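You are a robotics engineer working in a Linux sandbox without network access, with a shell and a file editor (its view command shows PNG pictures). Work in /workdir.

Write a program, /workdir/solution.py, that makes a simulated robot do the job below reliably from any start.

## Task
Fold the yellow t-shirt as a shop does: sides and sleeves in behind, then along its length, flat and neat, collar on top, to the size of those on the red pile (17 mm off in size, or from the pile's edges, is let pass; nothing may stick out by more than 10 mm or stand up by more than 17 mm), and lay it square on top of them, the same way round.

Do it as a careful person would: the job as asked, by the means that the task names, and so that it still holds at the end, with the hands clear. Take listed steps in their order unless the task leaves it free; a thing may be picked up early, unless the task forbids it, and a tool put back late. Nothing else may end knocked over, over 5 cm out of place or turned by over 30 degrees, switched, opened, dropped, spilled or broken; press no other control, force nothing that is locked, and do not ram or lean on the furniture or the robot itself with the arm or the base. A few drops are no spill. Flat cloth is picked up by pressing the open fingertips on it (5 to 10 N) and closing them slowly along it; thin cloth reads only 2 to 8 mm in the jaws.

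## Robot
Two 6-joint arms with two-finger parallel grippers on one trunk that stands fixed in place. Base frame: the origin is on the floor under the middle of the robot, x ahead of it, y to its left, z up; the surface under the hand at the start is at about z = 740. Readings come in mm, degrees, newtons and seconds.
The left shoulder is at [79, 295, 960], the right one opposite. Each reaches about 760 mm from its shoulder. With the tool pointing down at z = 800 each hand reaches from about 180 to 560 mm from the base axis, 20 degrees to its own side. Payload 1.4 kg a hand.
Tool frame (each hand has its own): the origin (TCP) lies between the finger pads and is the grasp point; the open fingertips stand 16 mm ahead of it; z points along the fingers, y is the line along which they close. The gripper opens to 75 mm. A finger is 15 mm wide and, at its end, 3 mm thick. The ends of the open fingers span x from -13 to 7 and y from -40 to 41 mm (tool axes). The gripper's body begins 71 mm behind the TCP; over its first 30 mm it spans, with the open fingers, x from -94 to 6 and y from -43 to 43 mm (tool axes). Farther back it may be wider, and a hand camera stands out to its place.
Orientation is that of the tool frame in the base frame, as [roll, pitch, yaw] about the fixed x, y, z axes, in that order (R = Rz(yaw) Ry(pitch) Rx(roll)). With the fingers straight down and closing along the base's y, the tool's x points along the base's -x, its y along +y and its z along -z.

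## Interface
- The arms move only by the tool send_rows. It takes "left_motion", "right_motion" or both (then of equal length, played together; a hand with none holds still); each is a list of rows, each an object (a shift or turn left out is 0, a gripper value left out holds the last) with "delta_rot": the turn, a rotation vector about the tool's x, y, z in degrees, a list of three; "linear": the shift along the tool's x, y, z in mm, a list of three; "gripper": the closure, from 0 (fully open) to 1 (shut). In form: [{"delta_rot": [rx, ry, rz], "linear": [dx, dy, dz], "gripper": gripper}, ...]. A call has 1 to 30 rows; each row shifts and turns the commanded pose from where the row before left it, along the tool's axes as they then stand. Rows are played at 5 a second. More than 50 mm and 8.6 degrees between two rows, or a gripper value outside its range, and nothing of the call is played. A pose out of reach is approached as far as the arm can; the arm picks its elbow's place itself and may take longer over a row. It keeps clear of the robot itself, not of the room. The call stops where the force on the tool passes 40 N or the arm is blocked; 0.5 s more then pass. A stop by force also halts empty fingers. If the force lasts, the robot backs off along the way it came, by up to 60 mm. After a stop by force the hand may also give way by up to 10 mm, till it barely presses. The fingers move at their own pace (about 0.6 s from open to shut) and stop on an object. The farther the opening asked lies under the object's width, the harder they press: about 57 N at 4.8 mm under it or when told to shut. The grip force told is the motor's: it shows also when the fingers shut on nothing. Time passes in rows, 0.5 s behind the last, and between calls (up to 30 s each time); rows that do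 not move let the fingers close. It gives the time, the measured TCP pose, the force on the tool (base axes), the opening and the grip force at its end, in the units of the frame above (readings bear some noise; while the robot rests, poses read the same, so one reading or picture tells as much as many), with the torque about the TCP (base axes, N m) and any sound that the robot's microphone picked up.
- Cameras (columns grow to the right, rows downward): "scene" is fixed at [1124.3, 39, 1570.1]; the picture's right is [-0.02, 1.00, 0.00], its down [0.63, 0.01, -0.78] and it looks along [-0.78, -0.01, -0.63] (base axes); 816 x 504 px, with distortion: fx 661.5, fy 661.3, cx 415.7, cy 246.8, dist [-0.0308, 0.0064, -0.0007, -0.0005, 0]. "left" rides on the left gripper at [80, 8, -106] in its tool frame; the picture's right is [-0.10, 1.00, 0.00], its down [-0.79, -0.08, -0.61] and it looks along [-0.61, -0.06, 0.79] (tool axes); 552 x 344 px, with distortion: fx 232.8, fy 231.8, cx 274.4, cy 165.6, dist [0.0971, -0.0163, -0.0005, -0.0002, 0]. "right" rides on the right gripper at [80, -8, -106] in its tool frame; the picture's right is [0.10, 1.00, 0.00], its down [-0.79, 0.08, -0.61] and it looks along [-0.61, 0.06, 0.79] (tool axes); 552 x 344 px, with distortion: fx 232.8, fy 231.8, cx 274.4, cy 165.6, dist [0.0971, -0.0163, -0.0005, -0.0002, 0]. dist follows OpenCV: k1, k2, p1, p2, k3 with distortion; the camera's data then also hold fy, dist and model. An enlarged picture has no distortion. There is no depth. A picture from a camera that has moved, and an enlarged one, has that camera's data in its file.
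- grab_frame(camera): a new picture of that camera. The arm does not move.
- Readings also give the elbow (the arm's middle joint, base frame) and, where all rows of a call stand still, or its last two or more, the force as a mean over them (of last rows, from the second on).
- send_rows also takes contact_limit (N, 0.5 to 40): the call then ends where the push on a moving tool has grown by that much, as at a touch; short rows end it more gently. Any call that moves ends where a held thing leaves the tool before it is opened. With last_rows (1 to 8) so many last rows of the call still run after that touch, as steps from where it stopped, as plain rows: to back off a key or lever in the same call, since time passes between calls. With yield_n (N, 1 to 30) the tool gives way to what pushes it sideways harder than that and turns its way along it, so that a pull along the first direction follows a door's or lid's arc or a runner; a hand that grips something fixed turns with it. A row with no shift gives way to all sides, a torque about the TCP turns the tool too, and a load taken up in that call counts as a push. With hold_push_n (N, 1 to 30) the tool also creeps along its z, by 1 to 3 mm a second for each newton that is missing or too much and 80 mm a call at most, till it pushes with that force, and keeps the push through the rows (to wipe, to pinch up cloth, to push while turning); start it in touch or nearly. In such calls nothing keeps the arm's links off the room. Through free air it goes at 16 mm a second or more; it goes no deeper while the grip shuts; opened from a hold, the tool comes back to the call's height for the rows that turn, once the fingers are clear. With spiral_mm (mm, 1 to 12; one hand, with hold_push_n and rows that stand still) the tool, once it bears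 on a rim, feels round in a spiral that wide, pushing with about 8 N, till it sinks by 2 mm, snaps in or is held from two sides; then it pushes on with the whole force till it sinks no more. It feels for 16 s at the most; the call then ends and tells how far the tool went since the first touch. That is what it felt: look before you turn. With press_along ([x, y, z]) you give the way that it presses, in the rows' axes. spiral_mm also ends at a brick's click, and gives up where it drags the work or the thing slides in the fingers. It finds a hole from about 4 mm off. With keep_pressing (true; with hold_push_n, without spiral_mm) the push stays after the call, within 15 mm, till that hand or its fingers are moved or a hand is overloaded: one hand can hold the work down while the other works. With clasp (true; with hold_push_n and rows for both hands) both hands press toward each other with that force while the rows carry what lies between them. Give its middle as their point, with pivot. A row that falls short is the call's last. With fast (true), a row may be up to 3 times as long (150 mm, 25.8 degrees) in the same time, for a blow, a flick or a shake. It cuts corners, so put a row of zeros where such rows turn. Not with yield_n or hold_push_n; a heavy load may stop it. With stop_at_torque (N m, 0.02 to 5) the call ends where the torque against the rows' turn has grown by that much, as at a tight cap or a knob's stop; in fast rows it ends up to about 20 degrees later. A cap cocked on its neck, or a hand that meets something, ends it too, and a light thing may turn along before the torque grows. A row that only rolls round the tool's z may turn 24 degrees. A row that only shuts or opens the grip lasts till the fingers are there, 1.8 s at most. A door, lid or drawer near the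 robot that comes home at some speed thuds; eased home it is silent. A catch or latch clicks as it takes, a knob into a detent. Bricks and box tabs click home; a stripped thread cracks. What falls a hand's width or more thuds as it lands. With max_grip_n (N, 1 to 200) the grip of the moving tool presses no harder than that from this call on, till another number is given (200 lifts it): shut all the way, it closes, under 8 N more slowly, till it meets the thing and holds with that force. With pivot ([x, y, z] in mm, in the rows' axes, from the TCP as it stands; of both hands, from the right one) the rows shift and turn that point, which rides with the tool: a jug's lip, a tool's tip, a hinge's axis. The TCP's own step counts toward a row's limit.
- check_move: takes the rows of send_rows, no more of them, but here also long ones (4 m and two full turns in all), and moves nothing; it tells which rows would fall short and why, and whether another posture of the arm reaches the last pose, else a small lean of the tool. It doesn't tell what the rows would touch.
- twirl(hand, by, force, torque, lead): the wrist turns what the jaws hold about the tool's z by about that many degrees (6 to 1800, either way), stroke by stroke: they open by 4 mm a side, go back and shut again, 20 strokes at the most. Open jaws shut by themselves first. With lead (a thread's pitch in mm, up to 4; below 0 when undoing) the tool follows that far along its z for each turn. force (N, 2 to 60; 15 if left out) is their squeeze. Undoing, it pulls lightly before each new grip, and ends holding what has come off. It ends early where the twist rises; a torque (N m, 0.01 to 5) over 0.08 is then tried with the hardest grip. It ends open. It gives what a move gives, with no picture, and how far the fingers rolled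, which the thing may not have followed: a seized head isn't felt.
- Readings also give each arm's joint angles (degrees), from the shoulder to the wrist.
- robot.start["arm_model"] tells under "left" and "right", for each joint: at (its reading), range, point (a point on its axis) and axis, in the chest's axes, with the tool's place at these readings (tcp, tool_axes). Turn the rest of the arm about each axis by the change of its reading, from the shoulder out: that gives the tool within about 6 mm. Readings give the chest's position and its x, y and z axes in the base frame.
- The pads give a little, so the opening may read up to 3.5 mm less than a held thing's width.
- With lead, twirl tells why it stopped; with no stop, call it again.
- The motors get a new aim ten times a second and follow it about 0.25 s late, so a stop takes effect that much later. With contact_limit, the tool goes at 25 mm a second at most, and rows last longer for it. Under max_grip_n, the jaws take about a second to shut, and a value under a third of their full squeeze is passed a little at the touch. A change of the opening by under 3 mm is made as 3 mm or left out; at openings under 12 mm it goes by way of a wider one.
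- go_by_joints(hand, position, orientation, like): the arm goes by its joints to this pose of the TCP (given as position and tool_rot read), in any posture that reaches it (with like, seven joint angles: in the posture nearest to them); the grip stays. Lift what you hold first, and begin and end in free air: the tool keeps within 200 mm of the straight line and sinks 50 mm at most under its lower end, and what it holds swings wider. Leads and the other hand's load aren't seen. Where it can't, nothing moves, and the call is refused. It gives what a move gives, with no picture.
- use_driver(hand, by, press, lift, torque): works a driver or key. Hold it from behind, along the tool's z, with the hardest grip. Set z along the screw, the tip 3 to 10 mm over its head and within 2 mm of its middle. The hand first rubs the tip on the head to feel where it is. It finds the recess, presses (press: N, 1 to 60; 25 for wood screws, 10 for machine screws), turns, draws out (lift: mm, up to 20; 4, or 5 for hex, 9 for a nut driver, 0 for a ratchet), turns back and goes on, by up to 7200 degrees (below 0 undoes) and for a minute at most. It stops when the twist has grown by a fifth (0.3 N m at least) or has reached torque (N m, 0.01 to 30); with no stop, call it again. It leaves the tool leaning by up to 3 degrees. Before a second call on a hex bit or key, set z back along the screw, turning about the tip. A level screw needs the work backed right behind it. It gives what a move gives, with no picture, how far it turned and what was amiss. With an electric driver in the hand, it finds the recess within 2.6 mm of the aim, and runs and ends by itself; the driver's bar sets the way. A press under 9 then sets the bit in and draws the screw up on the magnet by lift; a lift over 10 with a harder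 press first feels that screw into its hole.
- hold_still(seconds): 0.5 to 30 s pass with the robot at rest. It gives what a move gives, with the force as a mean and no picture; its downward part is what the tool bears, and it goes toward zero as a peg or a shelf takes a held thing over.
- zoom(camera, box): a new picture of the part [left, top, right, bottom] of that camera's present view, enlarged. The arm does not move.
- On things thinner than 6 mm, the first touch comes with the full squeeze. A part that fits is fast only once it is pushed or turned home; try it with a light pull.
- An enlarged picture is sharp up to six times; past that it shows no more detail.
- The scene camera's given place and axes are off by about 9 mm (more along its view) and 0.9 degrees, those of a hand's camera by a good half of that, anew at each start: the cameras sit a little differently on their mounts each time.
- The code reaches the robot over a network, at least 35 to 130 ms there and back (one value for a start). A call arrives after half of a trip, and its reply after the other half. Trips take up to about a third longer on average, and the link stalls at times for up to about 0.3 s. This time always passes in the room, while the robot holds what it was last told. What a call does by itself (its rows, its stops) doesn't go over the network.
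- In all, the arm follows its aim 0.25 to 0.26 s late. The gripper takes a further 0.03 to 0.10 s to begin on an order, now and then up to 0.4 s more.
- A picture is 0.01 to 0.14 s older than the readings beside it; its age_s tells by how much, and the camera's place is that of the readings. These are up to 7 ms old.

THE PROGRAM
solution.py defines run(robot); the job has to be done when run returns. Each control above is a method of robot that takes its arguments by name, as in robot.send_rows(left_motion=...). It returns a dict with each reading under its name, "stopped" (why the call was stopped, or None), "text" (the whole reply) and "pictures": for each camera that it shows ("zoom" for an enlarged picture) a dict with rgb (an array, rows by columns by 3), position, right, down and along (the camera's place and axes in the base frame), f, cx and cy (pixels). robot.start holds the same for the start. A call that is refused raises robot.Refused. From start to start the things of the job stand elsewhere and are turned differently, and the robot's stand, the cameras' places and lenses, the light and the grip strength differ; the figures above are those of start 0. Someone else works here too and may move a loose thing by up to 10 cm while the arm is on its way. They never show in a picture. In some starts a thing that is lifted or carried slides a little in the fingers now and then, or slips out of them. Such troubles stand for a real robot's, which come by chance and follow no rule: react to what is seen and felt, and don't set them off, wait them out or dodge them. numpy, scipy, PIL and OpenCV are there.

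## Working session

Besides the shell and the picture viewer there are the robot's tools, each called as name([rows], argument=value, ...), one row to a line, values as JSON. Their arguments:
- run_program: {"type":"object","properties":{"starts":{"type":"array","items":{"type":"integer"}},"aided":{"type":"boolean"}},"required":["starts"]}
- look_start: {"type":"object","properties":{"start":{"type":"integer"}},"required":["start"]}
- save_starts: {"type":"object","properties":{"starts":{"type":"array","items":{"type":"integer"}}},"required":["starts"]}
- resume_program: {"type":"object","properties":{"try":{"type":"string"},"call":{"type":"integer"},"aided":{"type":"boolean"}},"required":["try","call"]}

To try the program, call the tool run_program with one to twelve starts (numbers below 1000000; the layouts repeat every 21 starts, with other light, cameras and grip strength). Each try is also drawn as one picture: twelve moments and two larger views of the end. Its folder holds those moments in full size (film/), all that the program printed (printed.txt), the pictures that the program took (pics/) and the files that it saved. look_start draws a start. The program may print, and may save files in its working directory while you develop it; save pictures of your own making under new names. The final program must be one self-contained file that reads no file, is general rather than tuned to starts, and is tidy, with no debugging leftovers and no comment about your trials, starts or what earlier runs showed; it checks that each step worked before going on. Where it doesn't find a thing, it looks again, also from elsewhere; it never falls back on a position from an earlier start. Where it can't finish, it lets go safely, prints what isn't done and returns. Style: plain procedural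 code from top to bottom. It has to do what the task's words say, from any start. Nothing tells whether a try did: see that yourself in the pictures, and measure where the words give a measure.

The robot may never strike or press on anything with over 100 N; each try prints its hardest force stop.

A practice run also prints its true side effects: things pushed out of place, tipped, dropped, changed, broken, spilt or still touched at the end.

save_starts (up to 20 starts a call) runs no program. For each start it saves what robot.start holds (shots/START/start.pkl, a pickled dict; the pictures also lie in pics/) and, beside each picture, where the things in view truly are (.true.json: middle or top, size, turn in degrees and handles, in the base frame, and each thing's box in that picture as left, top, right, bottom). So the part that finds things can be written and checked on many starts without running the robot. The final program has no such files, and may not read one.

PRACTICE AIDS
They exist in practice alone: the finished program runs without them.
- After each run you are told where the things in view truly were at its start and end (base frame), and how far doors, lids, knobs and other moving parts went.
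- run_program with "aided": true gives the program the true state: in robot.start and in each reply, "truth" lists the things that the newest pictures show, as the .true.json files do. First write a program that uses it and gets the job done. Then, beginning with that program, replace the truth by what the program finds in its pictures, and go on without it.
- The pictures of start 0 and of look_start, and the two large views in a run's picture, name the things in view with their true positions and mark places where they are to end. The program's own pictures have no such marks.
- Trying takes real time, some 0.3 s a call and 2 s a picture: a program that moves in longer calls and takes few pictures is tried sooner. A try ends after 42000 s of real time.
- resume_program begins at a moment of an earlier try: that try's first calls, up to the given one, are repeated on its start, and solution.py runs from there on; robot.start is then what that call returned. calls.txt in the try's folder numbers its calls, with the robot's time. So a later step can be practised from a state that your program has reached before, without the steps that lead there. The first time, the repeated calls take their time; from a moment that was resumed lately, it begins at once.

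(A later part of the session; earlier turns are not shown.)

```bash
cd /workdir/dev; cat x7.py x8.py t_height.py; cat hooks.py rec.py build.py
```

```text
import os; os.environ["OPENBLAS_NUM_THREADS"]="1"
import sys; sys.path.insert(0,'/workdir/dev')
from ex2 import *
def staging(bot,gx,gap=45):
    way=unit(np.array([gx+12,-70.])); return moved(bot.pile.pose,*(-way*(186+gap)/abs(way[1]))),way
def straight_tow(bot,shirt,pose,size,gx,lift=80,inset=9,opening=50,over=0,tag='tow'):
    pose,size=by_fold(pose,size); way=staging(bot,gx)[1]
    grip=grips_near(shirt,pose,np.array([[gx,-size[1]/2]]),inset)[0]; print('grip',grip)
    start=to_table(pose,grip); end=to_table(bot.pile.pose,grip+over*way); total=length(end-start)
    lifts=lift*np.array([0.95,0.7,0.4,0]); x=lifts**2/(lifts+130)
    to_go=np.r_[total,total,np.linspace(total-15,x[0]+20,int(total/40)),x]
    heights=np.interp(to_go,[x[0]+20,total-110,total-55,total-15],[bot.pile.top+lift,bot.pile.top+0.85*lift,bot.pile.top+0.5*lift,bot.pile.top+12])
    heights[:2],heights[-4:]=bot.table_z+np.array([0,25]),bot.pile.top+14+lifts*(lift-14)/lift
    track=at_height(end+np.outer(to_go/total,start-end),heights)
    m=easiest(plan_move(bot,{h:track},{h:pose[2]+90},wrap(bot.pile.pose[2]-pose[2])*(1-to_go/total),(12,8)) for h in HANDS)
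    m.kind,m.follows,m.opening=tag,np.eye(2),opening; n=len(track); m.cuts=[0,3,n-7,n-5,n-1]
    do(bot,m,tag,220); return pack_look(bot,bot.pile.pose,54,tag)
def sweep(bot,shirt,pose,size,level,h=15,x0=0,x1=130,opening=60,tag='sweep'):
    pose,size=by_fold(pose,size); xs=np.r_[x0,np.linspace(x0+10,x1,5)]
    track=at_height(to_table(pose,np.c_[xs,0*xs]),level+h)
    m=easiest(plan_move(bot,{k:track},{k:pose[2]+90},0*xs,(10,8)) for k in HANDS); m.kind=tag; dev_move(bot,m)
    ways=come_down(bot,m.paths,(40,12),opening)
    play(bot,{k:ways[k]+list(m.paths[k][1:-2]) for k in ways},speed=130); k,=ways; print('  end',tip_now(bot,k)-track[-1])
    play(bot,backed_off(bot,{k:joints_now(bot,k)},(1,30,110)),speed=np.array([200,200,400]))
    return pack_look(bot,pose,12 if level<760 else 54,tag)
@guarded
def run(robot):
    v=variant(); bot,k=resumed(robot,'017_start2',166); shirt=from_outline(k)
    pose,size=measure_folded(shirt,6)
    gx=[-50,-25,-60][v]
    goal=staging(bot,gx)[0]
    shirt,pose,size=stage(bot,shirt,by_fold(pose,size)[0],goal)
    if v==1: shirt,pose,size=sweep(bot,shirt,pose,size,bot.table_z)
    shirt,pose,size=straight_tow(bot,shirt,pose,size,gx,**[{},{},dict(lift=65,inset=6,opening=56)][v])
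import os; os.environ["OPENBLAS_NUM_THREADS"]="1"
import sys; sys.path.insert(0,'/workdir/dev')
from ex2 import *
def staging(bot,gx,gap=45):
    way=unit(np.array([gx+12,-70.])); return moved(bot.pile.pose,*(-way*(186+gap)/abs(way[1]))),way
def straight_tow(bot,shirt,pose,size,gx,lift=80,inset=9,opening=50,over=0,tag='tow'):
    pose,size=by_fold(pose,size); way=staging(bot,gx)[1]
    grip=grips_near(shirt,pose,np.array([[gx,-size[1]/2]]),inset)[0]; print('grip',grip)
    start=to_table(pose,grip); end=to_table(bot.pile.pose,grip+over*way); total=length(end-start)
    lifts=lift*np.array([0.95,0.7,0.4,0]); x=lifts**2/(lifts+130)
    to_go=np.r_[total,total,np.linspace(total-15,x[0]+20,int(total/40)),x]
    heights=np.interp(to_go,[x[0]+20,total-110,total-55,total-15],[bot.pile.top+lift,bot.pile.top+0.85*lift,bot.pile.top+0.5*lift,bot.pile.top+12])
    heights[:2],heights[-4:]=bot.table_z+np.array([0,25]),bot.pile.top+14+lifts*(lift-14)/lift
    track=at_height(end+np.outer(to_go/total,start-end),heights)
    m=easiest(plan_move(bot,{h:track},{h:pose[2]+90},wrap(bot.pile.pose[2]-pose[2])*(1-to_go/total),(12,8)) for h in HANDS)
    m.kind,m.follows,m.opening=tag,np.eye(2),opening; n=len(track); m.cuts=[0,3,n-7,n-5,n-1]
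    do(bot,m,tag,220); return pack_look(bot,bot.pile.pose,54,tag)
def sweep(bot,shirt,pose,size,level,h=15,x0=0,x1=130,opening=60,tag='sweep'):
    pose,size=by_fold(pose,size); xs=np.r_[x0,np.linspace(x0+10,x1,5)]
    track=at_height(to_table(pose,np.c_[xs,0*xs]),level+h)
    m=easiest(plan_move(bot,{k:track},{k:pose[2]+90},0*xs,(10,8)) for k in HANDS); m.kind=tag; dev_move(bot,m)
    ways=come_down(bot,m.paths,(40,12),opening)
    play(bot,{k:ways[k]+list(m.paths[k][1:-2]) for k in ways},speed=130); k,=ways; print('  end',tip_now(bot,k)-track[-1])
    play(bot,backed_off(bot,{k:joints_now(bot,k)},(1,30,110)),speed=np.array([200,200,400]))
    return pack_look(bot,pose,12 if level<760 else 54,tag)

def top(bot,tag):
    bot.robot.grab_frame(camera='right'); print('TOP',tag,[t['top_z']-782 for t in things(bot.robot,'yellow')])
def pats(bot,pose,places,force=6):
    for x,y in places:
        p=at_height(to_table(pose,[x,y]),bot.pile.top+4)
        m=easiest(plan_move(bot,{k:np.array([p,p+[0,0,5]])},{k:pose[2]},np.zeros(2),(15,30)) for k in HANDS); k,=m.paths
        ways=come_down(bot,m.paths,(45,12),45)
        play(bot,{k:ways[k]+[m.paths[k][0]]+[pushing(bot.arms[k],m.paths[k][0],[0,0,-force])]*2},speed=200); print(' pat',tip_now(bot,k)-p)
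        play(bot,backed_off(bot,{k:joints_now(bot,k)},(1,40,110)),speed=np.array([200,200,400])); top(bot,(x,y))
def fold_draw(bot,shirt,pose,size,tag='draw'):
    pose,size=by_fold(pose,size); grip=grips_near(shirt,pose,np.array([[-112.,0]]),9)[0]
    start,end=to_table(pose,grip),to_table(bot.pile.pose,grip); share=np.array([0,0,0.3,0.7,1,1]); print('draw',grip,end-start)
    track=at_height(start+share[:,None]*(end-start),bot.pile.top+np.array([0,16,24,24,18,12]))
    move=easiest(plan_move(bot,{h:track},{h:pose[2]},0*share,(20,10)) for h in HANDS)
    move.kind,move.follows,move.speeds,move.trim,move.opening=tag,np.eye(2),120,onto_marks,46
    carry_out(bot,move); r=pack_look(bot,bot.pile.pose,54,tag); print(things(bot.robot,'red')); return r
@guarded
def run(robot):
    bot,k=resumed(robot,'017_start2',166); shirt=from_outline(k)
    pose,size=measure_folded(shirt,6); gx=-45
    import lib; lib.SLIDE_FORCE=5.5
    shirt,pose,size=stage(bot,shirt,by_fold(pose,size)[0],staging(bot,gx)[0])
    shirt,pose,size=straight_tow(bot,shirt,pose,size,gx,lift=62,inset=9,opening=44)
    pats(bot,pose,[(-50,-76),(30,-76)])
    shirt,pose,size=pack_look(bot,bot.pile.pose,54,'pats')
    fold_draw(bot,shirt,pose,size)
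from dbg import *
def height_map(bot,views,pose,base,win=5.0):
    grid=to_table(pose,np.moveaxis(np.mgrid[130:-131:-2,110:-111:-2],0,-1)); levels=np.arange(0,71,2.0)
    views=[v for v in views if v.camera in HANDS]
    lights=[np.log(v.rgb[...,:2].mean(-1,dtype='f4')+4) for v in views]
    scores=[]
    for z in levels:
        P=at_height(grid,base+z).astype('f4')
        W=np.array([seen_at(bot,v,v.masks[...,1].copy(),P)>127 for v in views],'f4')
        I=np.array([seen_at(bot,v,l,P) for v,l in zip(views,lights)])
        blur=lambda x,s:ndimage.gaussian_filter(x,(0,s,s))
        D=(blur(I*W,0.7)/(blur(W,0.7)+1e-6)-blur(I*W,3)/(blur(W,3)+1e-6))*W
        D/=np.sqrt(blur(D**2,win)+1e-5)
        S=D.sum(0)**2-(D**2).sum(0); N=W.sum(0)**2-W.sum(0)
        scores.append(ndimage.gaussian_filter(S,win)/(ndimage.gaussian_filter(N,win)+0.5))
    scores=np.array(scores); return levels[scores.argmax(0)],scores.max(0),grid
ims=[];lab=[]
for r in sys.argv[1:]:
    for name,bot,views,k in looks(r):
        if k['height']<10: continue
        on=k['height']>40; base=bot.pile.top if on else bot.table_z
        from ex2 import from_outline
        s=from_outline(k)
        y=[t for t in k.get('truth') or [] if 'yellow' in t['name']]
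        try: pose,size=measure_folded(s,bot.pile.pose[2])
        except Exception: continue
        t=time.time(); H,Q,grid=height_map(bot,views,pose,base); ok=(map_value(s.distance,grid)<-6)&(Q>0.3)
        if ok.sum()<100: continue
        print(r,name,'true',y[0]['top_z']-(782 if on else 740),'median',np.median(H[ok]),'p99',np.percentile(H[ok],99),'max',H[ok].max(),'Q %.2f'%np.median(Q[ok]),'ok %.2f'%(ok.sum()*4/len(s.points)/4),len(views),'%.1fs'%(time.time()-t))
        im=cv2.applyColorMap(np.clip(H*255/60,0,255).astype('u1'),cv2.COLORMAP_JET)[...,::-1]*ok[...,None]
        tv=top_view(bot,[v for v in views if v.camera in HANDS],pose[:2],262,1.0,base+24)
        ims.append(np.hstack([cv2.resize(im.astype('u1'),None,fx=2,fy=2),tv[:262]])); lab.append(f"{r} {name} h{y[0]['top_z']-(782 if on else 740):.0f}")
sheet(ims,'/workdir/view/a.png',4,labels=lab)
# ================= development hooks
import os, sys, time, pickle, traceback
sys.path.insert(0,'/workdir/dev')
from rec import Rec
np.set_printoptions(precision=1,suppress=True,linewidth=220)
try: START=int(os.getcwd().split('start')[-1].split('_')[0])
except Exception: START=0
DEV=SimpleNamespace(last='heap',marks=[],t0=time.time(),limit=130*60,peeks=True,spoilt=0)
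def dev_say(*a): print(*a,flush=True)
def _things(bot,name): return [t for t in (getattr(bot.robot,'truth',None) or []) if name in t['name']]
def slim(bot):
    return {k:v for k,v in vars(bot).items() if k in('errors','arms','scene_errors','table','table_z','pile','mounts','casts','fingertips')}|{'lenses':{h:{k:v for k,v in l.items() if k!='rgb'} for h,l in bot.lenses.items()}}
def dev_pile(bot): print('PILE',bot.pile.pose,bot.pile.size,[(t['centre'],t['yaw']) for t in _things(bot,'red')])
def dev_look(bot,shirt,height):
    bot.robot.note('look',what=DEV.last,bot=slim(bot),views=[{a:b for a,b in vars(v).items() if a not in('masks','rgb')} for v in shirt.views],outline=shirt.outline,truth=bot.robot.truth,marks=DEV.marks,height=height)
    y=_things(bot,'yellow'); print(f'LOOK #{bot.robot.n} after {DEV.last} t={(time.time()-DEV.t0)/60:.0f}min area',len(shirt.points)*4,'views',len(shirt.views),{k:y[0][k] for k in('centre','top_z')} if y else None,[t['centre'] for t in _things(bot,'red')] if height>40 else '',flush=True)
    DEV.marks=[]
    if getattr(DEV,'check',None): print('   after release',edge_beyond(bot,shirt.views[1:],*DEV.check)); DEV.check=None
    if time.time()-DEV.t0>DEV.limit: raise GiveUp('dev time limit')
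def dev_neck(bot,pose):
    y=_things(bot,'yellow'); return ('neck',from_table(pose,y[0]['neck'][:2])) if y else ''
def dev_truth_face(bot,pose):
    y=_things(bot,'yellow')
    if not y: return None
    c=from_table(pose,np.array(y[0]['own_corners'])[:,:2])[:,1]; return bool(c[3]>c[2])
def dev_face(bot,pose,picture,score):
    face=dev_truth_face(bot,pose); bot.robot.note('collar',picture=picture.astype('f2'),face=face,pose=pose,after=DEV.last,neck=dev_neck(bot,pose)); print('FACE truly','up' if face else 'down','score %.3f'%score,'WRONG' if face!=(score>0.042) else '',dev_neck(bot,pose))
def dev_edge(bot,side,x,y):
    bins=[(a,(x>=a)&(x<a+80)) for a in range(-420,-30,80)]; print('   edge pts',side,len(x),' '.join(f'{a+40}:{np.median(y[m]):.0f}({m.sum()})' for a,m in bins if m.any()))
def dev_line(line,side): DEV.line=line,side
def dev_trimmed(bot,move,marks,done):
    if done and move.trim:
        if move.kind=='side': move.trim(bot,marks); DEV.check=DEV.line
        print('   trimmed',{h:tip_now(bot,h)-m for h,m in marks.items()})
def dev_move(bot,move):
    DEV.last=getattr(move,'kind','slide'); slide=DEV.last=='slide'
    P={h:tip_pose(bot.arms[h],p[[0,-1 if slide else -3]]) for h,p in move.paths.items()}; DEV.marks=[p for t,_ in P.values() for p in t]
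    print('MOVE',DEV.last,'strain %.1f'%move.strain,'cost %.1f'%getattr(move,'cost',0),getattr(move,'lay',getattr(move,'goal','')),*[f"{h} {t[0]}->{t[1]} jaws {bearing(T[:,:,1])} lean {np.degrees(np.arccos(-T[:,2,2]))}" for h,(t,T) in P.items()],getattr(move,'dev',''),flush=True)
    bot.robot.note('move',kind=DEV.last,paths=move.paths)
def dev_note(bot,what,move):
    i={'missed':0,'got':0,'slid':-1}.get(what,-3)
    print('  ',what,*[f"{h} {tip_now(bot,h)-tip_pose(bot.arms[h],p[i])[0]} w{bot.reply[h+'_gripper_width']}" for h,p in move.paths.items()],bot.reply['stopped'] or '',flush=True)
    if what in('missed','lost'): DEV.last+=' '+what; print(bot.reply['text'][:400])
    if what in('laid','lost','missed','slid') and DEV.peeks:
        dev_peek(bot,np.mean([tip_now(bot,h) for h in move.paths],0),260,f'{DEV.last} {what}')
def dev_peek(bot,point,half,tag):
    lens=bot.robot.start['pictures']['scene']; v=SimpleNamespace(camera='scene',nudge=np.zeros(3),told=told_pose(lens)); W,H=816,504
    C,A=camera_pose(bot,v); c=pixels_of(lens,(point-C)@A); r=lens['f']*half/length(point-C)*np.array([1,H/W]); c=np.clip(c,r,[W,H]-r)
    try: bot.robot.zoom(camera='scene',box=np.clip(np.r_[c-r,c+r],0,[W,H,W,H]).astype(int).tolist()); bot.robot.note('peek',tag=tag)
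    except Exception as e: print('peek',e)
def dev_folded(bot,shirt,pose,size):
    out=off_box(from_table(pose,shirt.outline),-size/2,size/2); print('FOLDED',pose,size,'out %.1f in %.1f'%(out.max(),out.min()),dev_neck(bot,pose)); bot.robot.note('box',pose=pose,size=size)
def dev_spoilt(bot,reason):
    print('SPOILT',reason); DEV.spoilt+=1
def dev_farthest(d,face_up): return d if face_up else V.far
V=SimpleNamespace(far=[108,140][START%2])
_run=run
def run(robot):
    print(V)
    try: _run(Rec(robot))
    except Exception: traceback.print_exc(file=sys.stdout)
    print('END cpu',time.process_time(),'min',(time.time()-DEV.t0)/60); print(' '*3000)
"""Development wrapper: logs calls and keeps pictures with the readings beside them."""
import time, pickle, cv2, numpy as np, os
class Rec:
    def __init__(s,robot,verbose=True):
        s._r=robot; s.start=robot.start; s.Refused=robot.Refused; s.n=0; s.t0=time.time(); s.last=robot.start; s.verbose=verbose
        s.truth=robot.start.get('truth')
        s.part=0; s.f=open('log.pkl','wb'); s._keep('start',{},robot.start)
        print('wall start',time.strftime('%H:%M:%S'))
    def _keep(s,name,k,r):
        d={a:b for a,b in r.items() if a!='pictures'}
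        d['pictures']={c:dict(p,rgb=cv2.imencode('.jpg',p['rgb'],[cv2.IMWRITE_JPEG_QUALITY,92,cv2.IMWRITE_JPEG_SAMPLING_FACTOR,cv2.IMWRITE_JPEG_SAMPLING_FACTOR_444])[1]) for c,p in r.get('pictures',{}).items()}
        if s.f.tell()>20e6: s.part+=1; s.f=open(f'log{s.part}.pkl','wb')
        pickle.dump((s.n,name,k,d),s.f); s.f.flush()
    def note(s,name,**k):
        pickle.dump((s.n,'note:'+name,k,{}),s.f); s.f.flush()
    def __getattr__(s,name):
        def call(**k):
            t=time.time(); s.n+=1
            r=getattr(s._r,name)(**k)
            s._keep(name,k,r)
            if r.get('truth'): s.truth=r['truth']
            if 'time_s' in r:
                s.last=r
                if s.verbose:
                    ex=[f'{a}: {b}' for a,b in r.items() if 'reach' in a or 'sound' in a or 'heard' in a]
                    print(f"  #{s.n} {name} t={r['time_s']} real={time.time()-t:.0f}/{time.time()-s.t0:.0f}",*[f"{h[0].upper()} {r[h+'_position']} F{r[h+'_force']} w{r[h+'_gripper_width']}" for h in('left','right')],r['stopped'] or '',*ex,flush=True)
            return r
        return call
def load(path):
    out=[]
    for part in ['']+list(range(1,20)):
        if not os.path.exists(f'{path}/log{part}.pkl'): break
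        with open(f'{path}/log{part}.pkl','rb') as f:
            while True:
                try: e=pickle.load(f)
                except Exception: break
                out.append(e)
    return out
def dec(p): return dict(p,rgb=cv2.imdecode(p['rgb'],1)) if p['rgb'].ndim<3 else p
"""build.py [dev|final]"""
import glob,sys,re
src='\n\n'.join(open(f).read() for f in sorted(glob.glob('/workdir/dev/parts/p*.py')))
dev=src+'\n\n'+open('/workdir/dev/hooks.py').read()
open('/workdir/dev/lib.py','w').write(dev)
if sys.argv[1:]==['dev']: open('/workdir/solution.py','w').write(dev)
if sys.argv[1:]==['final']: open('/workdir/solution.py','w').write(''.join(l for l in src.splitlines(True) if not l.rstrip().endswith('#DEV')))
```

```bash
cd /workdir/dev; cat ex2.py mock.py dbg.py summ.py; ls /workdir; ls /workdir/runs 2>/dev/null | tail -30
```

```text
"""Experiments on carrying the pack."""
from dbg import *
DEV.limit=1e9; DEV.peeks=False
def pack_look(bot,pose,height,tag):
    DEV.last=tag
    shirt=find_shirt(bot,to_table(pose,corners_of(FOLDED+40)),height)
    pose,size=measure_folded(shirt,pose[2]); dev_folded(bot,shirt,pose,size)
    if height>40: print('ON PILE',from_table(bot.pile.pose,pose[:2]),'turn %.1f'%wrap(pose[2]-bot.pile.pose[2]),size)
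    dev_peek(bot,np.r_[pose[:2],bot.table_z+height],200,tag+' end')
    return shirt,pose,size
def plan_hang(bot,pose,grip,hand,level0,goal,level1,profile,out=None,inward=0.4):
    """profile: rows of (to_go,height) of the way down."""
    out=unit(grip) if out is None else np.array(out,float)
    start=to_table(pose,grip); end=to_table(goal,grip); first=pose[2]+bearing(out); way=heading(goal[2]+bearing(out)); swing=wrap(goal[2]-pose[2])
    profile=np.array(profile,float); down=at_height(end-profile[:,:1]*way,level1+14+profile[:,1]); H=down[0,2]
    s=np.array([0,0.12,0.35,0.65,1]); up=at_height(start-heading(first)*(inward*(H-level0)*s**1.5)[:,None],level0+(H-level0)*s)
    across=between(up[-1],down[0],max(length(up[-1]-down[0])/60,abs(swing)/15,1))
    track=np.vstack([up,across,down[1:]]); turns=swing*np.r_[np.zeros(len(up)),between(0,1,len(across)),np.ones(len(down)-1)]
    m=plan_move(bot,{hand:track},{hand:first},turns,(15,6)); m.kind='hang'; m.follows=turn(2,swing)[:2,:2]; m.cuts=[0,len(up)-1,len(up)+len(across)-1,len(track)-6,len(track)-4,len(track)-1]
    return m
def do(bot,move,tag,speed=220,trim=True):
    dev_move(bot,move); h,=move.paths; path=move.paths[h]
    assert move.strain<UNFIT-3
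    ok=pinch(bot,move); dev_note(bot,'got' if ok else 'missed',move)
    if not ok: let_go(bot,{h:[]}); return False
    off=(tip_now(bot,h)-tip_pose(bot.arms[h],path[0])[0])[:2]
    path=shifted(bot,h,path[1:],at_height(between(off,move.follows@off,len(path)-1),0))
    first=tip_pose(bot.arms[h],joints_now(bot,h))[1]
    for a,b in zip(move.cuts,move.cuts[1:]):
        if b<=a: continue
        play(bot,{h:path[a:b]},speed=speed); t=tip_now(bot,h); dev_peek(bot,np.r_[t[:2],(t[2]+bot.pile.top)/2],260,f'{tag} {b}')
        y=[x for x in bot.robot.truth or []]
        print('   at',b,t,t-tip_pose(bot.arms[h],path[b-1])[0],'twist %.1f'%turn_about_vertical(tip_pose(bot.arms[h],joints_now(bot,h))[1],first),'w',bot.reply[h+'_gripper_width'],[(x['centre'],x.get('yaw') or round(float(bearing(np.array(x['neck'])-x['centre'])),1)) for x in y])
    mark=tip_pose(bot.arms[h],path[-3])[0]; sh=mark-tip_now(bot,h)
    if trim and length(sh)>5:
        path=shifted(bot,h,path,np.clip(sh,-15,15)); play(bot,{h:path[-3:-2]},speed=110); print('   trimmed',tip_now(bot,h)-mark)
    bot.robot.grab_frame(camera=h)
    let_go(bot,{h:path[-2:]}); return True
def easiest_hand(f): return easiest(f(h) for h in HANDS)
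FULL=[(260,215),(205,170),(135,130),(70,90),(35,60),(15,35),(4,15),(0,0)]
def from_outline(k): return shape_of(cv2.fillPoly(np.zeros(MAP_SHAPE,'u1'),[((k['outline']-MAP_ORIGIN)/CELL).round().astype('i4')[:,::-1]],1)>0)
def plan_drag(bot,pose,grip,hand,vias,goal,lift,out):
    out=np.array(out,float); start=to_table(pose,grip); end=to_table(goal,grip-3*out); first=pose[2]+bearing(out)
    P=np.vstack([start,*vias,end]); d=np.r_[np.cumsum(length(np.diff(P,axis=0))[::-1])[::-1],0]; total=d[0]
    lifts=lift*np.array([0.95,0.7,0.4,0]); x=lifts**2/(lifts+130)
    to_go=np.r_[total,np.linspace(total-10,x[0]+20,int(total/40)),x]
    places=np.stack([np.interp(-to_go,-d,v) for v in P.T],1)
    heights=np.interp(to_go,[x[0]+20,150,230,300],[bot.pile.top+lift,bot.pile.top+0.8*lift,bot.pile.top+25,bot.table_z+40])
    heights[:2],heights[-4:]=bot.table_z+np.array([0,25]),bot.pile.top+14+(lifts*(lift-14)/lift)
    angles=[first]
    for step in np.diff(places,axis=0):
        skew=wrap(angles[-1]-bearing(step)); angles.append(angles[-1]+trailing(grip,skew,length(step))-skew)
    print('model angles',np.array(angles)-bearing(out))
    m=plan_move(bot,{hand:at_height(places,heights)},{hand:first},np.array(angles)-first,(15,8)); m.kind='drag'; m.follows=np.eye(2); n=len(places)
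    m.cuts=[0]+[int(np.argmax(to_go<v)) for v in (330,240,160,90)]+[n-1]; return m
def length_fold(bot,shirt,pose,size,y=53,inset=13,opening=26,comb=(20,-4),last=26,extra=0,tag='length'):
    grips=grips_near(shirt,pose,mirrored([size[0]/2,y]),inset); print('grips',grips-[size[0]/2,0])
    move=plan_pull(bot,pose,grips,collar_ends(grips,size[0])-[extra,0],last,[comb]*2); move.kind,move.opening,move.trim=tag,opening,onto_marks
    DEV.peeks=True; ok=carry_out(bot,move); DEV.peeks=False
    return pack_look(bot,pack_after(pose),12,tag)
def stage(bot,shirt,pose,goal,tag='stage'):
    move=plan_slide(bot,shirt,pose,goal,wrap(goal[2]-pose[2])); slide(bot,move); print('goal',goal)
    return pack_look(bot,goal,12,tag)
def tow(bot,shirt,pose,size,gx,lift,tag,over=8):
    grip=grips_near(shirt,pose,np.array([[gx+(FOLDED[0]-size[0])/2,-size[1]/2]]),15)[0]; print('grip',grip)
    goal=moved(bot.pile.pose,0,-over); out=unit(grip-[-14,0])
    do(bot,easiest_hand(lambda h:plan_drag(bot,pose,grip,h,[],goal,lift,out)),tag)
    return pack_look(bot,bot.pile.pose,54,tag)
def flip_hand(bot,hand,tips,jaws,flips,slack,others):
    arm=bot.arms[hand]; heights=tips[:,2]-tips[[0,-1],2].max()
    miss,leans=(x.ravel() for x in np.meshgrid(np.arange(0,360,10.0),PINCH_LEANS))
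    q0,cost0=touching_postures(bot,hand,tips[0],jaws+miss,leans)
    cost0=cost0+(wrap(miss,180)/slack[0])**2+strain(bot,hand,q0,None if others is None else others[0])
    tips,others=tips[1:],None if others is None else others[1:]
    tools=stance_tools(arm,tips[:,None],STANCES); q=joints_for(arm,tips[:,None],tools)
    base=strain(bot,hand,q,None if others is None else others[:,None])
    w=np.r_[heading(jaws),0]; a=np.radians(flips[1:,None]); want=-np.cos(a)*w+np.sin(a)*[0,0,1]; results=[]
    for group in [(np.sign(q0[:,5])==s)&(np.sign(leans+1)==t) for s in (1,-1) for t in (1,-1)]:
        i=np.argmin(cost0+1000*~group); start=q0[i]; first=tip_pose(arm,start)[1]
        off=np.degrees(np.arccos(np.clip(((tools@(first.T@-w))*want[:,None]).sum(-1),-1,1)))
        costs=base+(off/slack[1])**2; kept=np.argsort(costs,1)[:,:200]
        total,last,links=cost0[i:i+1],start[None],[]
        for postures,cost,keep in zip(q,costs,kept):
            steps=total+(((postures[keep,None]-last)/40)**2).sum(-1); links.append(steps.argmin(1)); total,last=steps.min(1)+cost[keep],postures[keep]
        chosen=[total.argmin()]
        for link in links[:0:-1]: chosen.insert(0,link[chosen[0]])
        idx=kept[np.arange(len(tips)),chosen]; results.append((total.min(),start,STANCES[idx],off[np.arange(len(tips)),idx]))
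    tot,start,stances,off=min(results,key=lambda r:r[0])
    rough,smooth=(joints_for(arm,tips,stance_tools(arm,tips,s)) for s in (stances,ndimage.gaussian_filter1d(stances,0.8,axis=0,mode="nearest")))
    path=np.vstack([start,np.where(strain(bot,hand,smooth,others)[:,None]<UNFIT-3,smooth,rough)])
    return path,off
def plan_flip(bot,pose,grips,ends,last,outs,verbose=True):
    starts,ends=to_table(pose,grips),to_table(pose,ends); way=unit((ends-starts).mean(0)); hands=HANDS if starts[0,1]>starts[1,1] else HANDS[::-1]
    tracks={}
    for h,s,e,o in zip(hands,starts,ends,(unit(starts[0]-starts[1]),unit(starts[1]-starts[0]))):
        t=arc(s,e,bot.table_z,last); tracks[h]=np.vstack([t,t[-1]+np.outer([0.5,1],np.r_[outs[0]*o+outs[1]*way,outs[2]])])
    flips=np.r_[0,20,50,85,115,140,160,170,170,170,170]; balls=dict.fromkeys(HANDS); paths={}; offs={}
    for h in list(tracks)*2:
        paths[h],offs[h]=flip_hand(bot,h,tracks[h],bearing(way),flips,(30,35),balls[OTHER[h]]); balls[h]=arm_balls(bot.arms[h],paths[h])
    total=sum(strain(bot,h,paths[h],balls[OTHER[h]]).max() for h in paths)
    if verbose:
        for h in HANDS:
            T=tip_pose(bot.arms[h],paths[h])[1]; print(h,'off',offs[h],'J6',paths[h][:,5],'\n  fingers',T[[0,4,-3],:,2]*10,'d',(T[-3]@T[0].T@np.r_[-way,0])*10)
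        print('strain',total,room_between(*balls.values()))
    return SimpleNamespace(paths=paths,strain=total,opening=32.,speeds=220.,follows=np.eye(2)-2*np.outer(way,way),trim=onto_marks,kind='length')
def flip_fold(bot,shirt,pose,size,inset=16,last=30,outs=(30,0,10),extra=0,opening=32,tag='length'):
    grips=grips_near(shirt,pose,mirrored(size/2-[12,0]),inset); print('grips',grips-[size[0]/2,0])
    move=plan_flip(bot,pose,grips,collar_ends(grips,size[0])-[extra,0],last,outs); move.opening=opening
    old=move.trim
    def trim(bot,marks):
        for h in HANDS: bot.robot.grab_frame(camera=h)
        return old(bot,marks)
    move.trim=trim; DEV.peeks=True; ok=carry_out(bot,move); DEV.peeks=False
    return pack_look(bot,pack_after(pose),12,tag)
def corner_tow(bot,shirt,pose,size,tag='tow'):
    grip=grips_near(shirt,pose,np.array([-size/2]),17)[0]; print('grip',grip)
    move=easiest_hand(lambda h:plan_tow(bot,pose,h,grip)); n=len(next(iter(move.paths.values())))-2; move.cuts=[0,n-9,n-7,n-5,n-1]
    do(bot,move,tag,240); return pack_look(bot,bot.pile.pose,54,tag)
def slide_on_pile(bot,shirt,pose,tag='pile slide',level=8):
    z=bot.table_z; bot.table_z=bot.pile.top+level
    move=plan_slide(bot,shirt,pose,bot.pile.pose,wrap(bot.pile.pose[2]-pose[2])); bot.table_z=z
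    slide(bot,move); r=pack_look(bot,bot.pile.pose,54,tag); print(things(bot.robot,'red')); return r
def plain_fold(bot,shirt,pose,size,inset=15,opening=32,comb=(0,0),last=28,extra=0,tag='length',y=None):
    grips=grips_near(shirt,pose,mirrored(size/2-[12,0] if y is None else [size[0]/2,y]),inset); print('grips',grips-[size[0]/2,0])
    move=plan_pull(bot,pose,grips,collar_ends(grips,size[0])-[extra,0],last,[comb]*2); move.kind,move.opening,move.trim=tag,opening,onto_marks
    ok=carry_out(bot,move)
    return pack_look(bot,pack_after(pose),12,tag)
def by_fold(pose,size): return moved(pose,(FOLDED[0]-size[0])/2),np.r_[FOLDED[0],size[1]]
def short_tow(bot,shirt,pose,size,short=(50,-8,-5),tag='tow'):
    pose,size=by_fold(pose,size); grip=grips_near(shirt,pose,np.array([-size/2]),16)[0]; print('grip',grip)
    real=bot.pile.pose; bot.pile.pose=moved(real,*short)
    move=easiest_hand(lambda h:plan_tow(bot,pose,h,grip)); bot.pile.pose=real; n=len(next(iter(move.paths.values())))-2; move.cuts=[0,n-7,n-5,n-1]
    do(bot,move,tag,240); return pack_look(bot,moved(real,*short),54,tag)
def draw(bot,shirt,pose,size,short=2,tag='draw',r=85):
    pose,size=by_fold(pose,size); corners=corners_of(size); wanted=from_table(pose,to_table(moved(bot.pile.pose,short),corners))-corners
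    pulls=np.mgrid[-100:30:2,-70:71:2].reshape(2,-1).T.astype(float); options=[]
    for grip in grips_near(shirt,pose,np.array([[-size[0]/2,y] for y in np.linspace(-1,1,13)*size[1]/2]),15):
        g=grip-[-12,0]; turns=(g[0]*pulls[:,1]-g[1]*pulls[:,0])/(r**2+length(g)**2)
        left=wanted-pulls[:,None]-turns[:,None,None]*((corners-grip)[:,::-1]*[-1,1])
        errors=np.sqrt((left**2).sum(-1).mean(1))+1000*(unit(pulls)@unit(g)<0.3); b=errors.argmin(); options.append((errors[b],grip,pulls[b],np.degrees(turns[b])))
    error,grip,pull,swing=min(options,key=lambda o:o[0]); print('draw',grip,pull,'swing %.1f'%swing,'left %.1f'%error)
    start,end=to_table(pose,[grip,grip+pull]); share=np.array([0,0,0.3,0.7,1,1])
    track=at_height(start+share[:,None]*(end-start),bot.pile.top+np.array([0,16,26,26,20,14]))
    move=easiest(plan_move(bot,{h:track},{h:pose[2]+bearing(grip*[1,0.6])},swing*share,(35,10)) for h in HANDS)
    move.kind,move.follows,move.speeds,move.trim=tag,np.eye(2),120,onto_marks
    carry_out(bot,move); r=pack_look(bot,bot.pile.pose,54,tag); print(things(bot.robot,'red')); return r
"""Kinematic mock: the cloth does what is meant."""
import sys,io,contextlib,os; os.environ['OPENBLAS_NUM_THREADS']='1'
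import lib
from lib import *
from t_feas import fake,blob,lay as LAY
S=pickle.load(open('/workdir/dev/setA.pkl','rb'))
diag=shape_of(np.unpackbits(S[45]['patch']).reshape(MAP_SHAPE)>0).outline
a,b=diag[diag[:,1].argmax()],diag[diag[:,1].argmin()]
DIAG=from_table(np.r_[(a+b)/2,bearing(a-b)+90],diag)   # cuff at +y
class Robot:
    Refused=RuntimeError; truth=[]; n=0
    def __init__(s):
        s.pose={h:tip_pose(AS_TOLD[h],PARKED) for h in HANDS}; s.pose={h:(t+T@TIP_TO_TCP,T) for h,(t,T) in s.pose.items()}; s.w=dict.fromkeys(HANDS,75.); s.gap=1e3; s.low=1e3; s.rows=0
    def note(s,*a,**k): pass
    def reply(s):
        d=dict(stopped=None,text='')
        for h,(p,T) in s.pose.items(): d[h+'_position']=p; d[h+'_tool_rot']=Rotation.from_matrix(T).as_euler('xyz',degrees=True); d[h+'_gripper_width']=s.w[h]
        return d
    def send_rows(s,fast=False,**k):
        for i in range(len(next(iter(k.values())))):
            for key,rows in k.items():
                h=key[:-7]; p,T=s.pose[h]; r=rows[i]; s.pose[h]=p+T@r['linear'],T@twist(r['delta_rot'])
                assert length(np.array(r['linear']))<=(150 if fast else 50) and length(np.array(r['delta_rot']))<=(25.8 if fast else 8.6)
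                if 'gripper' in r: s.w[h]=max(3,75*(1-r['gripper']))
            B=[arm_balls(AS_TOLD[h],read_joints(s.reply(),h)) for h in HANDS]; g=room_between(*B); l=min(room_around(x,740) for x in B); s.rows+=1
            who='<'.join(f.name for f in traceback.extract_stack()[-4:-2][::-1])+f'[{i}]'
            if l<-12 and 'let_go' in who: print('LOW',l,i,[(read_joints(s.reply(),h),tip_pose(AS_TOLD[h],read_joints(s.reply(),h))[0]) for h in HANDS])
            if g<s.gap: s.gap,s.gw=g,who
            if l<s.low and 'pinch' not in who: s.low,s.lw=l,who+('P' if min(room_around(x,0) for x in B)<=l else 'T')
        return s.reply()
def one(start,face):
    bot=fake(start); bot.robot=R=Robot(); bot.reply=R.reply(); bot.aim={h:PARKED.copy() for h in HANDS}; bot.aim_lost=set(); lib.DEV.peeks=False
    lib.V.far=108; lib.onto_line=lambda bot,marks,*a:{h:np.zeros(3) for h in marks}
    W=SimpleNamespace(poly=np.array(LAY[start]['yellow'][:2])+110*heading(np.arange(0,360,40.)),face=face,pose=None,log=[])
    LO={h:lookouts(h) for h in HANDS}; rng=np.random.default_rng(start)
    def find_shirt(bot,near=None,height=3):
        travel(bot,{h:LO[h][rng.integers(2000)] for h in HANDS},75); return blob(W.poly)
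    lib.find_shirt=find_shirt; lib.survey=lambda b:0; lib.find_pile=lambda b,n=None:0; lib.shows_front=lambda b,s,p:W.face
    def log(kind,move):
        W.log.append(f"{kind}{'' if W.pose is None else '@%.0f'%wrap(W.pose[2])}:{move.strain:.0f}"+(f'!gap{R.gap:.0f}:{R.gw}' if R.gap<19 else '')+(f'!low{R.low:.0f}:{R.lw}' if R.low<-3 else '')); R.gap=R.low=1e3
    def carry(bot,move):
        CARRY(bot,move); tips=[tip_pose(bot.arms[h],p[[0,-3]])[0][:,:2] for h,p in move.paths.items()]; k=move.kind
        if k=='line': W.poly=to_table(move.lay,[[15,0],[-200,70],[-480,0],[-200,-70]]); W.pose=None
        if k in('ends','shoulders'): side=np.sign(from_table(move.lay,tips[0][1])[1])
        if k=='ends': W.poly=to_table(move.lay,DIAG*[1,side])
        if k=='shoulders': W.pose=moved(move.lay,50+rng.normal()*5,rng.normal()*5,rng.normal()*2); W.own=SHIRT_CORNERS.copy(); W.face=W.face==(side>0)
        if k=='side': sd=np.sign(from_table(W.pose,tips[0][0])[1]); W.own=np.vstack([between(a,b,30) for a,b in zip(W.own,np.roll(W.own,-1,0))])[::3 if len(W.own)<50 else 30]; W.own=W.own[sd*W.own[:,1]<94]; i=np.argmax(length(W.own-np.roll(W.own,1,0))); W.own=np.insert(W.own,i,[[-20,94],[-430,94]] if sd>0 else [[-430,-94],[-20,-94]],0)
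        if k=='length': W.pose=pack_after(moved(W.pose,-215)); W.own=corners_of(FOLDED)
        if k=='tow': k+='(%.0f,%.0f)e%.0f'%(*move.dev['grip'],move.dev['err']); W.pose=moved(bot.pile.pose,8,-9,4)
        if k=='nudge': W.pose=bot.pile.pose
        if W.pose is not None: W.poly=to_table(W.pose,W.own)
        log(k,move); return True
    def sl(bot,move):
        SLIDE(bot,move); W.pose=np.r_[move.goal[:2]+(W.pose[:2]-W.cur[:2])@turn(2,move.goal[2]-W.cur[2])[:2,:2].T,move.goal[2]+W.pose[2]-W.cur[2]]; W.poly=to_table(W.pose,W.own); log('SLIDE',move)
    def mw(bot,shirt,pose,*a): W.cur=pose; return MW(bot,shirt,pose,*a)
    lib.carry_out=carry; lib.slide=sl; lib.make_way=mw
    def spoilt(bot,r): raise GiveUp('spoilt '+str(r))
    lib.dev_spoilt=spoilt; t=time.process_time()
    try: lib.do_job(bot)
    except GiveUp as e: W.log.append('FAIL '+str(e))
    except Exception: W.log.append('ERR '+traceback.format_exc())
    return f"{start} {'up' if face else 'dn'} {time.process_time()-t:.0f}s "+' '.join(W.log)
CARRY,SLIDE,MW=lib.carry_out,lib.slide,lib.make_way
def quiet(a):
    with contextlib.redirect_stdout(io.StringIO()) as f: r=one(*a)
    open(f'/tmp/mock_{a[0]}_{a[1]}.txt','w').write(f.getvalue()); return r
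if __name__=='__main__':
    from multiprocessing import Pool
    jobs=[(int(a.rstrip('ud')),f) for a in sys.argv[1:] for f in {'u':[True],'d':[False]}.get(a[-1],[True,False])]
    with Pool(2) as p:
        for r in p.imap(quiet,jobs): print(r,flush=True)
"""Development helpers: top-down pictures and replay of logged runs."""
import sys; sys.path.insert(0,'/workdir/dev')
from lib import *
from rec import *
from sheet import sheet
np.set_printoptions(precision=1,suppress=True,linewidth=220)
def top_grid(centre,size,res):
    g=np.mgrid[size/2:-size/2:-res,size/2:-size/2:-res]
    return np.moveaxis(g,0,-1)+centre
def top_px(p,centre,size,res): return np.round(((size/2-(np.asarray(p)[...,:2]-centre))/res)[...,::-1]).astype(np.int32)
def top_view(bot,views,centre,size=800,res=1.5,z=None):
    P=at_height(top_grid(centre,size,res),z or bot.table_z+4).astype('f4'); acc=0; W=1e-12
    for v in views:
        C,A=camera_pose(bot,v); d=P-C
        ok=np.ones(v.rgb.shape[:2],'u1')
        if v.camera in HANDS and 'dist' in v.lens: ok[gripper_mask(v.camera)]=0
        ok=np.pad(ok[1:-1,1:-1],1); known=cv2.morphologyEx(v.masks.max(2),cv2.MORPH_CLOSE,disk(4))>0
        w=np.minimum(cv2.distanceTransform(ok*known,cv2.DIST_L2,3)/10,1)**3+1e-6*ok
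        w=seen_at(bot,v,w.astype('f4'),P)*(-d[...,2]/length(d))**16
        im=v.rgb.astype('f4')*np.exp([bot.casts[v.camera][0],0,bot.casts[v.camera][1]]).astype('f4')
        g=v.masks[...,0]>0
        if g.sum()>500: im*=160/np.median(im[...,1][g])
        acc=acc+seen_at(bot,v,im,P)*w[...,None]; W=W+w
    return np.clip(acc/W[...,None],0,255).astype('u1')
def things(robot,name): return [t for t in robot.truth if name in t['name']]
class Replay:
    """Answers calls from a log, in order."""
    Refused=RuntimeError
    def __init__(s,run):
        s.L=[e for e in load('/workdir/runs/'+run) if not e[1].startswith('note')]; s.i=0; s.start=s._get()
    def _get(s):
        d=dict(s.L[s.i][3]); s.i+=1; d['pictures']={c:dec(p) for c,p in d['pictures'].items()}
        if d.get('truth'): s.truth=d['truth']
        return d
    def note(s,*a,**k): pass
    def __getattr__(s,name):
        def call(**k):
            assert s.L[s.i][1]==name,(s.i,s.L[s.i][1],name)
            return s._get()
        return call
def slim(bot):
    return {k:v for k,v in vars(bot).items() if k in('errors','arms','scene_errors','table','table_z','pile','mounts','casts','fingertips')}|{'lenses':{h:{k:v for k,v in l.items() if k!='rgb'} for h,l in bot.lenses.items()}}
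def pack(views): return [{k:(cv2.imencode('.png',x,[cv2.IMWRITE_PNG_COMPRESSION,1])[1] if k=='rgb' else x) for k,x in vars(v).items() if k!='masks'} for v in views]
def unpack(k):
    bot=SimpleNamespace(**k['bot']); views=[]
    for d in k['views']:
        v=SimpleNamespace(**d); v.rgb=cv2.imdecode(v.rgb,1); v.masks=colour_masks(v.rgb,bot.casts[v.camera]); views.append(v)
    return bot,views
def notes(run,name): return [(e[0],e[2]) for e in load('/workdir/runs/'+run) if e[1]=='note:'+name]
def start_no():
    import os; return int(os.getcwd().split('start')[-1].split('_')[0])
def keep(robot,bot,name,shirt,**k):
    robot.note('look',what=name,bot=slim(bot),views=[{a:b for a,b in vars(v).items() if a not in('masks','rgb')} for v in shirt.views],outline=shirt.outline,truth=robot.truth,**k)
    y=things(robot,'yellow')
    print('LOOK',name,'area',len(shirt.points)*4,y[0] if y else None,flush=True)
def looks(run):
    """(name,bot,views,note) for each kept look; pictures are matched by camera place."""
    L=load('/workdir/runs/'+run); pics={}; out=[]
    for n,name,k,d in L:
        for c,p in d.get('pictures',{}).items(): pics[c,tuple(np.array(p['position'],float))]=p
        if name=='note:look':
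            bot=SimpleNamespace(**k['bot']); views=[]
            for x in k['views']:
                v=SimpleNamespace(**x); v.rgb=dec(pics.get((v.camera,tuple(v.told[0]))))['rgb']; v.masks=colour_masks(v.rgb,bot.casts[v.camera]); views.append(v)
            out.append((k['what'],bot,views,dict(k,n=n)))
    return out
def resumed(robot,run,what):
    """The bot as it was kept in an earlier run, with a known aim."""
    k=[e[2] for e in load('/workdir/runs/'+run) if e[1]=='note:look' and (e[2]['what']==what or e[0]==what)][-1]
    bot=SimpleNamespace(**k['bot'],robot=robot,reply=robot.start,views=[None]*50,aim_lost=set(HANDS),lookouts={h:lookouts(h) for h in HANDS})
    if 'left_position' not in bot.reply: bot.reply=robot.hold_still(seconds=0.5)
    robot.start=dict(robot.start,pictures=robot.grab_frame(camera='scene')['pictures'])
    bot.aim={h:read_joints(bot.reply,h) for h in HANDS}; regain_aim(bot)
    return bot,k
def variant():
    import os
    for i in range(100):
        try: os.mkdir(f'/tmp/variant/{i}'); return i
        except FileExistsError: pass
def guarded(f):
    def run(robot):
        import traceback
        try: f(Rec(robot))
        except Exception: traceback.print_exc(file=sys.stdout)
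        print('cpu',time.process_time(),time.strftime('%H:%M:%S')); print(' '*3000)
    return run
def close_up(bot,hand,tag=''):
    bot.robot.grab_frame(camera=hand)
def peek(bot,point,half=110,camera='scene',tag=''):
    """A zoomed picture round a point."""
    v=SimpleNamespace(camera=camera,nudge=np.zeros(3))
    if camera=='scene':
        if not hasattr(bot,'scene_pic'): bot.scene_pic=bot.robot.grab_frame(camera='scene')['pictures']['scene']
        v.told=told_pose(bot.scene_pic); lens=bot.scene_pic; W,H=816,504
    else:
        v.q=read_joints(bot.reply,camera); v.torques=weight_torques(AS_TOLD[camera],v.q); lens=bot.lenses[camera]; W,H=552,344
    C,A=camera_pose(bot,v); p=np.r_[point[:2],point[2] if len(point)>2 else bot.table_z+15]
    c=pixels_of(lens,(p-C)@A); r=lens['f']*half/length(p-C)*np.array([1,H/W]); c=np.clip(c,r,[W,H]-r)
    try: bot.robot.zoom(camera=camera,box=np.clip(np.r_[c-r,c+r],0,[W,H,W,H]).astype(int).tolist()); bot.robot.note('peek',tag=tag)
    except Exception as e: print('peek',e)
def look(bot,name,near,height=3,**k):
    s=find_shirt(bot,near,height); keep(bot.robot,bot,name,s,**k); return s
"""summ.py run [starts]: one line a start"""
import sys,glob,re,os
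runs=[f'/workdir/runs/{sys.argv[1]}_start{s}' for s in sys.argv[2:]] or sorted(glob.glob(f'/workdir/runs/{sys.argv[1]}_*'),key=lambda r:int(r.split('start')[1]))
for r in runs:
    o=[]
    for l in open(r+'/printed.txt'):
        if l.startswith('MOVE'): o.append(l.split()[1])
        elif l.startswith('   missed') or l.startswith('   lost'): o[-1]+='!'+l.split()[0]
        elif l.startswith('FACE'): o.append('['+l.split()[2][0]+('WRONG' if 'WRONG' in l else '')+']')
        elif l.startswith('FOLDED'): o.append('<%s>'%'x'.join('%.0f'%float(x) for x in re.findall(r'\[(.*?)\]',l)[1].split()))
        elif l.startswith('ON PILE'): o.append('off'+l.split()[-1])
        elif l.startswith(('SPOILT','Not done','Traceback','END')): o.append('**'+l.strip()[:60]+'**')
    print(r.split('start')[1]+':',' '.join(o))
dev
pics
runs
shots
solution.py
start0
view
016_start20
016_start4
016_start5
016_start6
016_start7
016_start8
016_start9
017_start1
017_start10
017_start12
017_start15
017_start2
017_start3
017_start4
017_start5
017_start6
017_start7
017_start8
017_start9
018_start2
019_start2
020_start2
021_start2
022_start2
023_start2
024_start2
025_start2
026_start2
027_start2
028_start2
```

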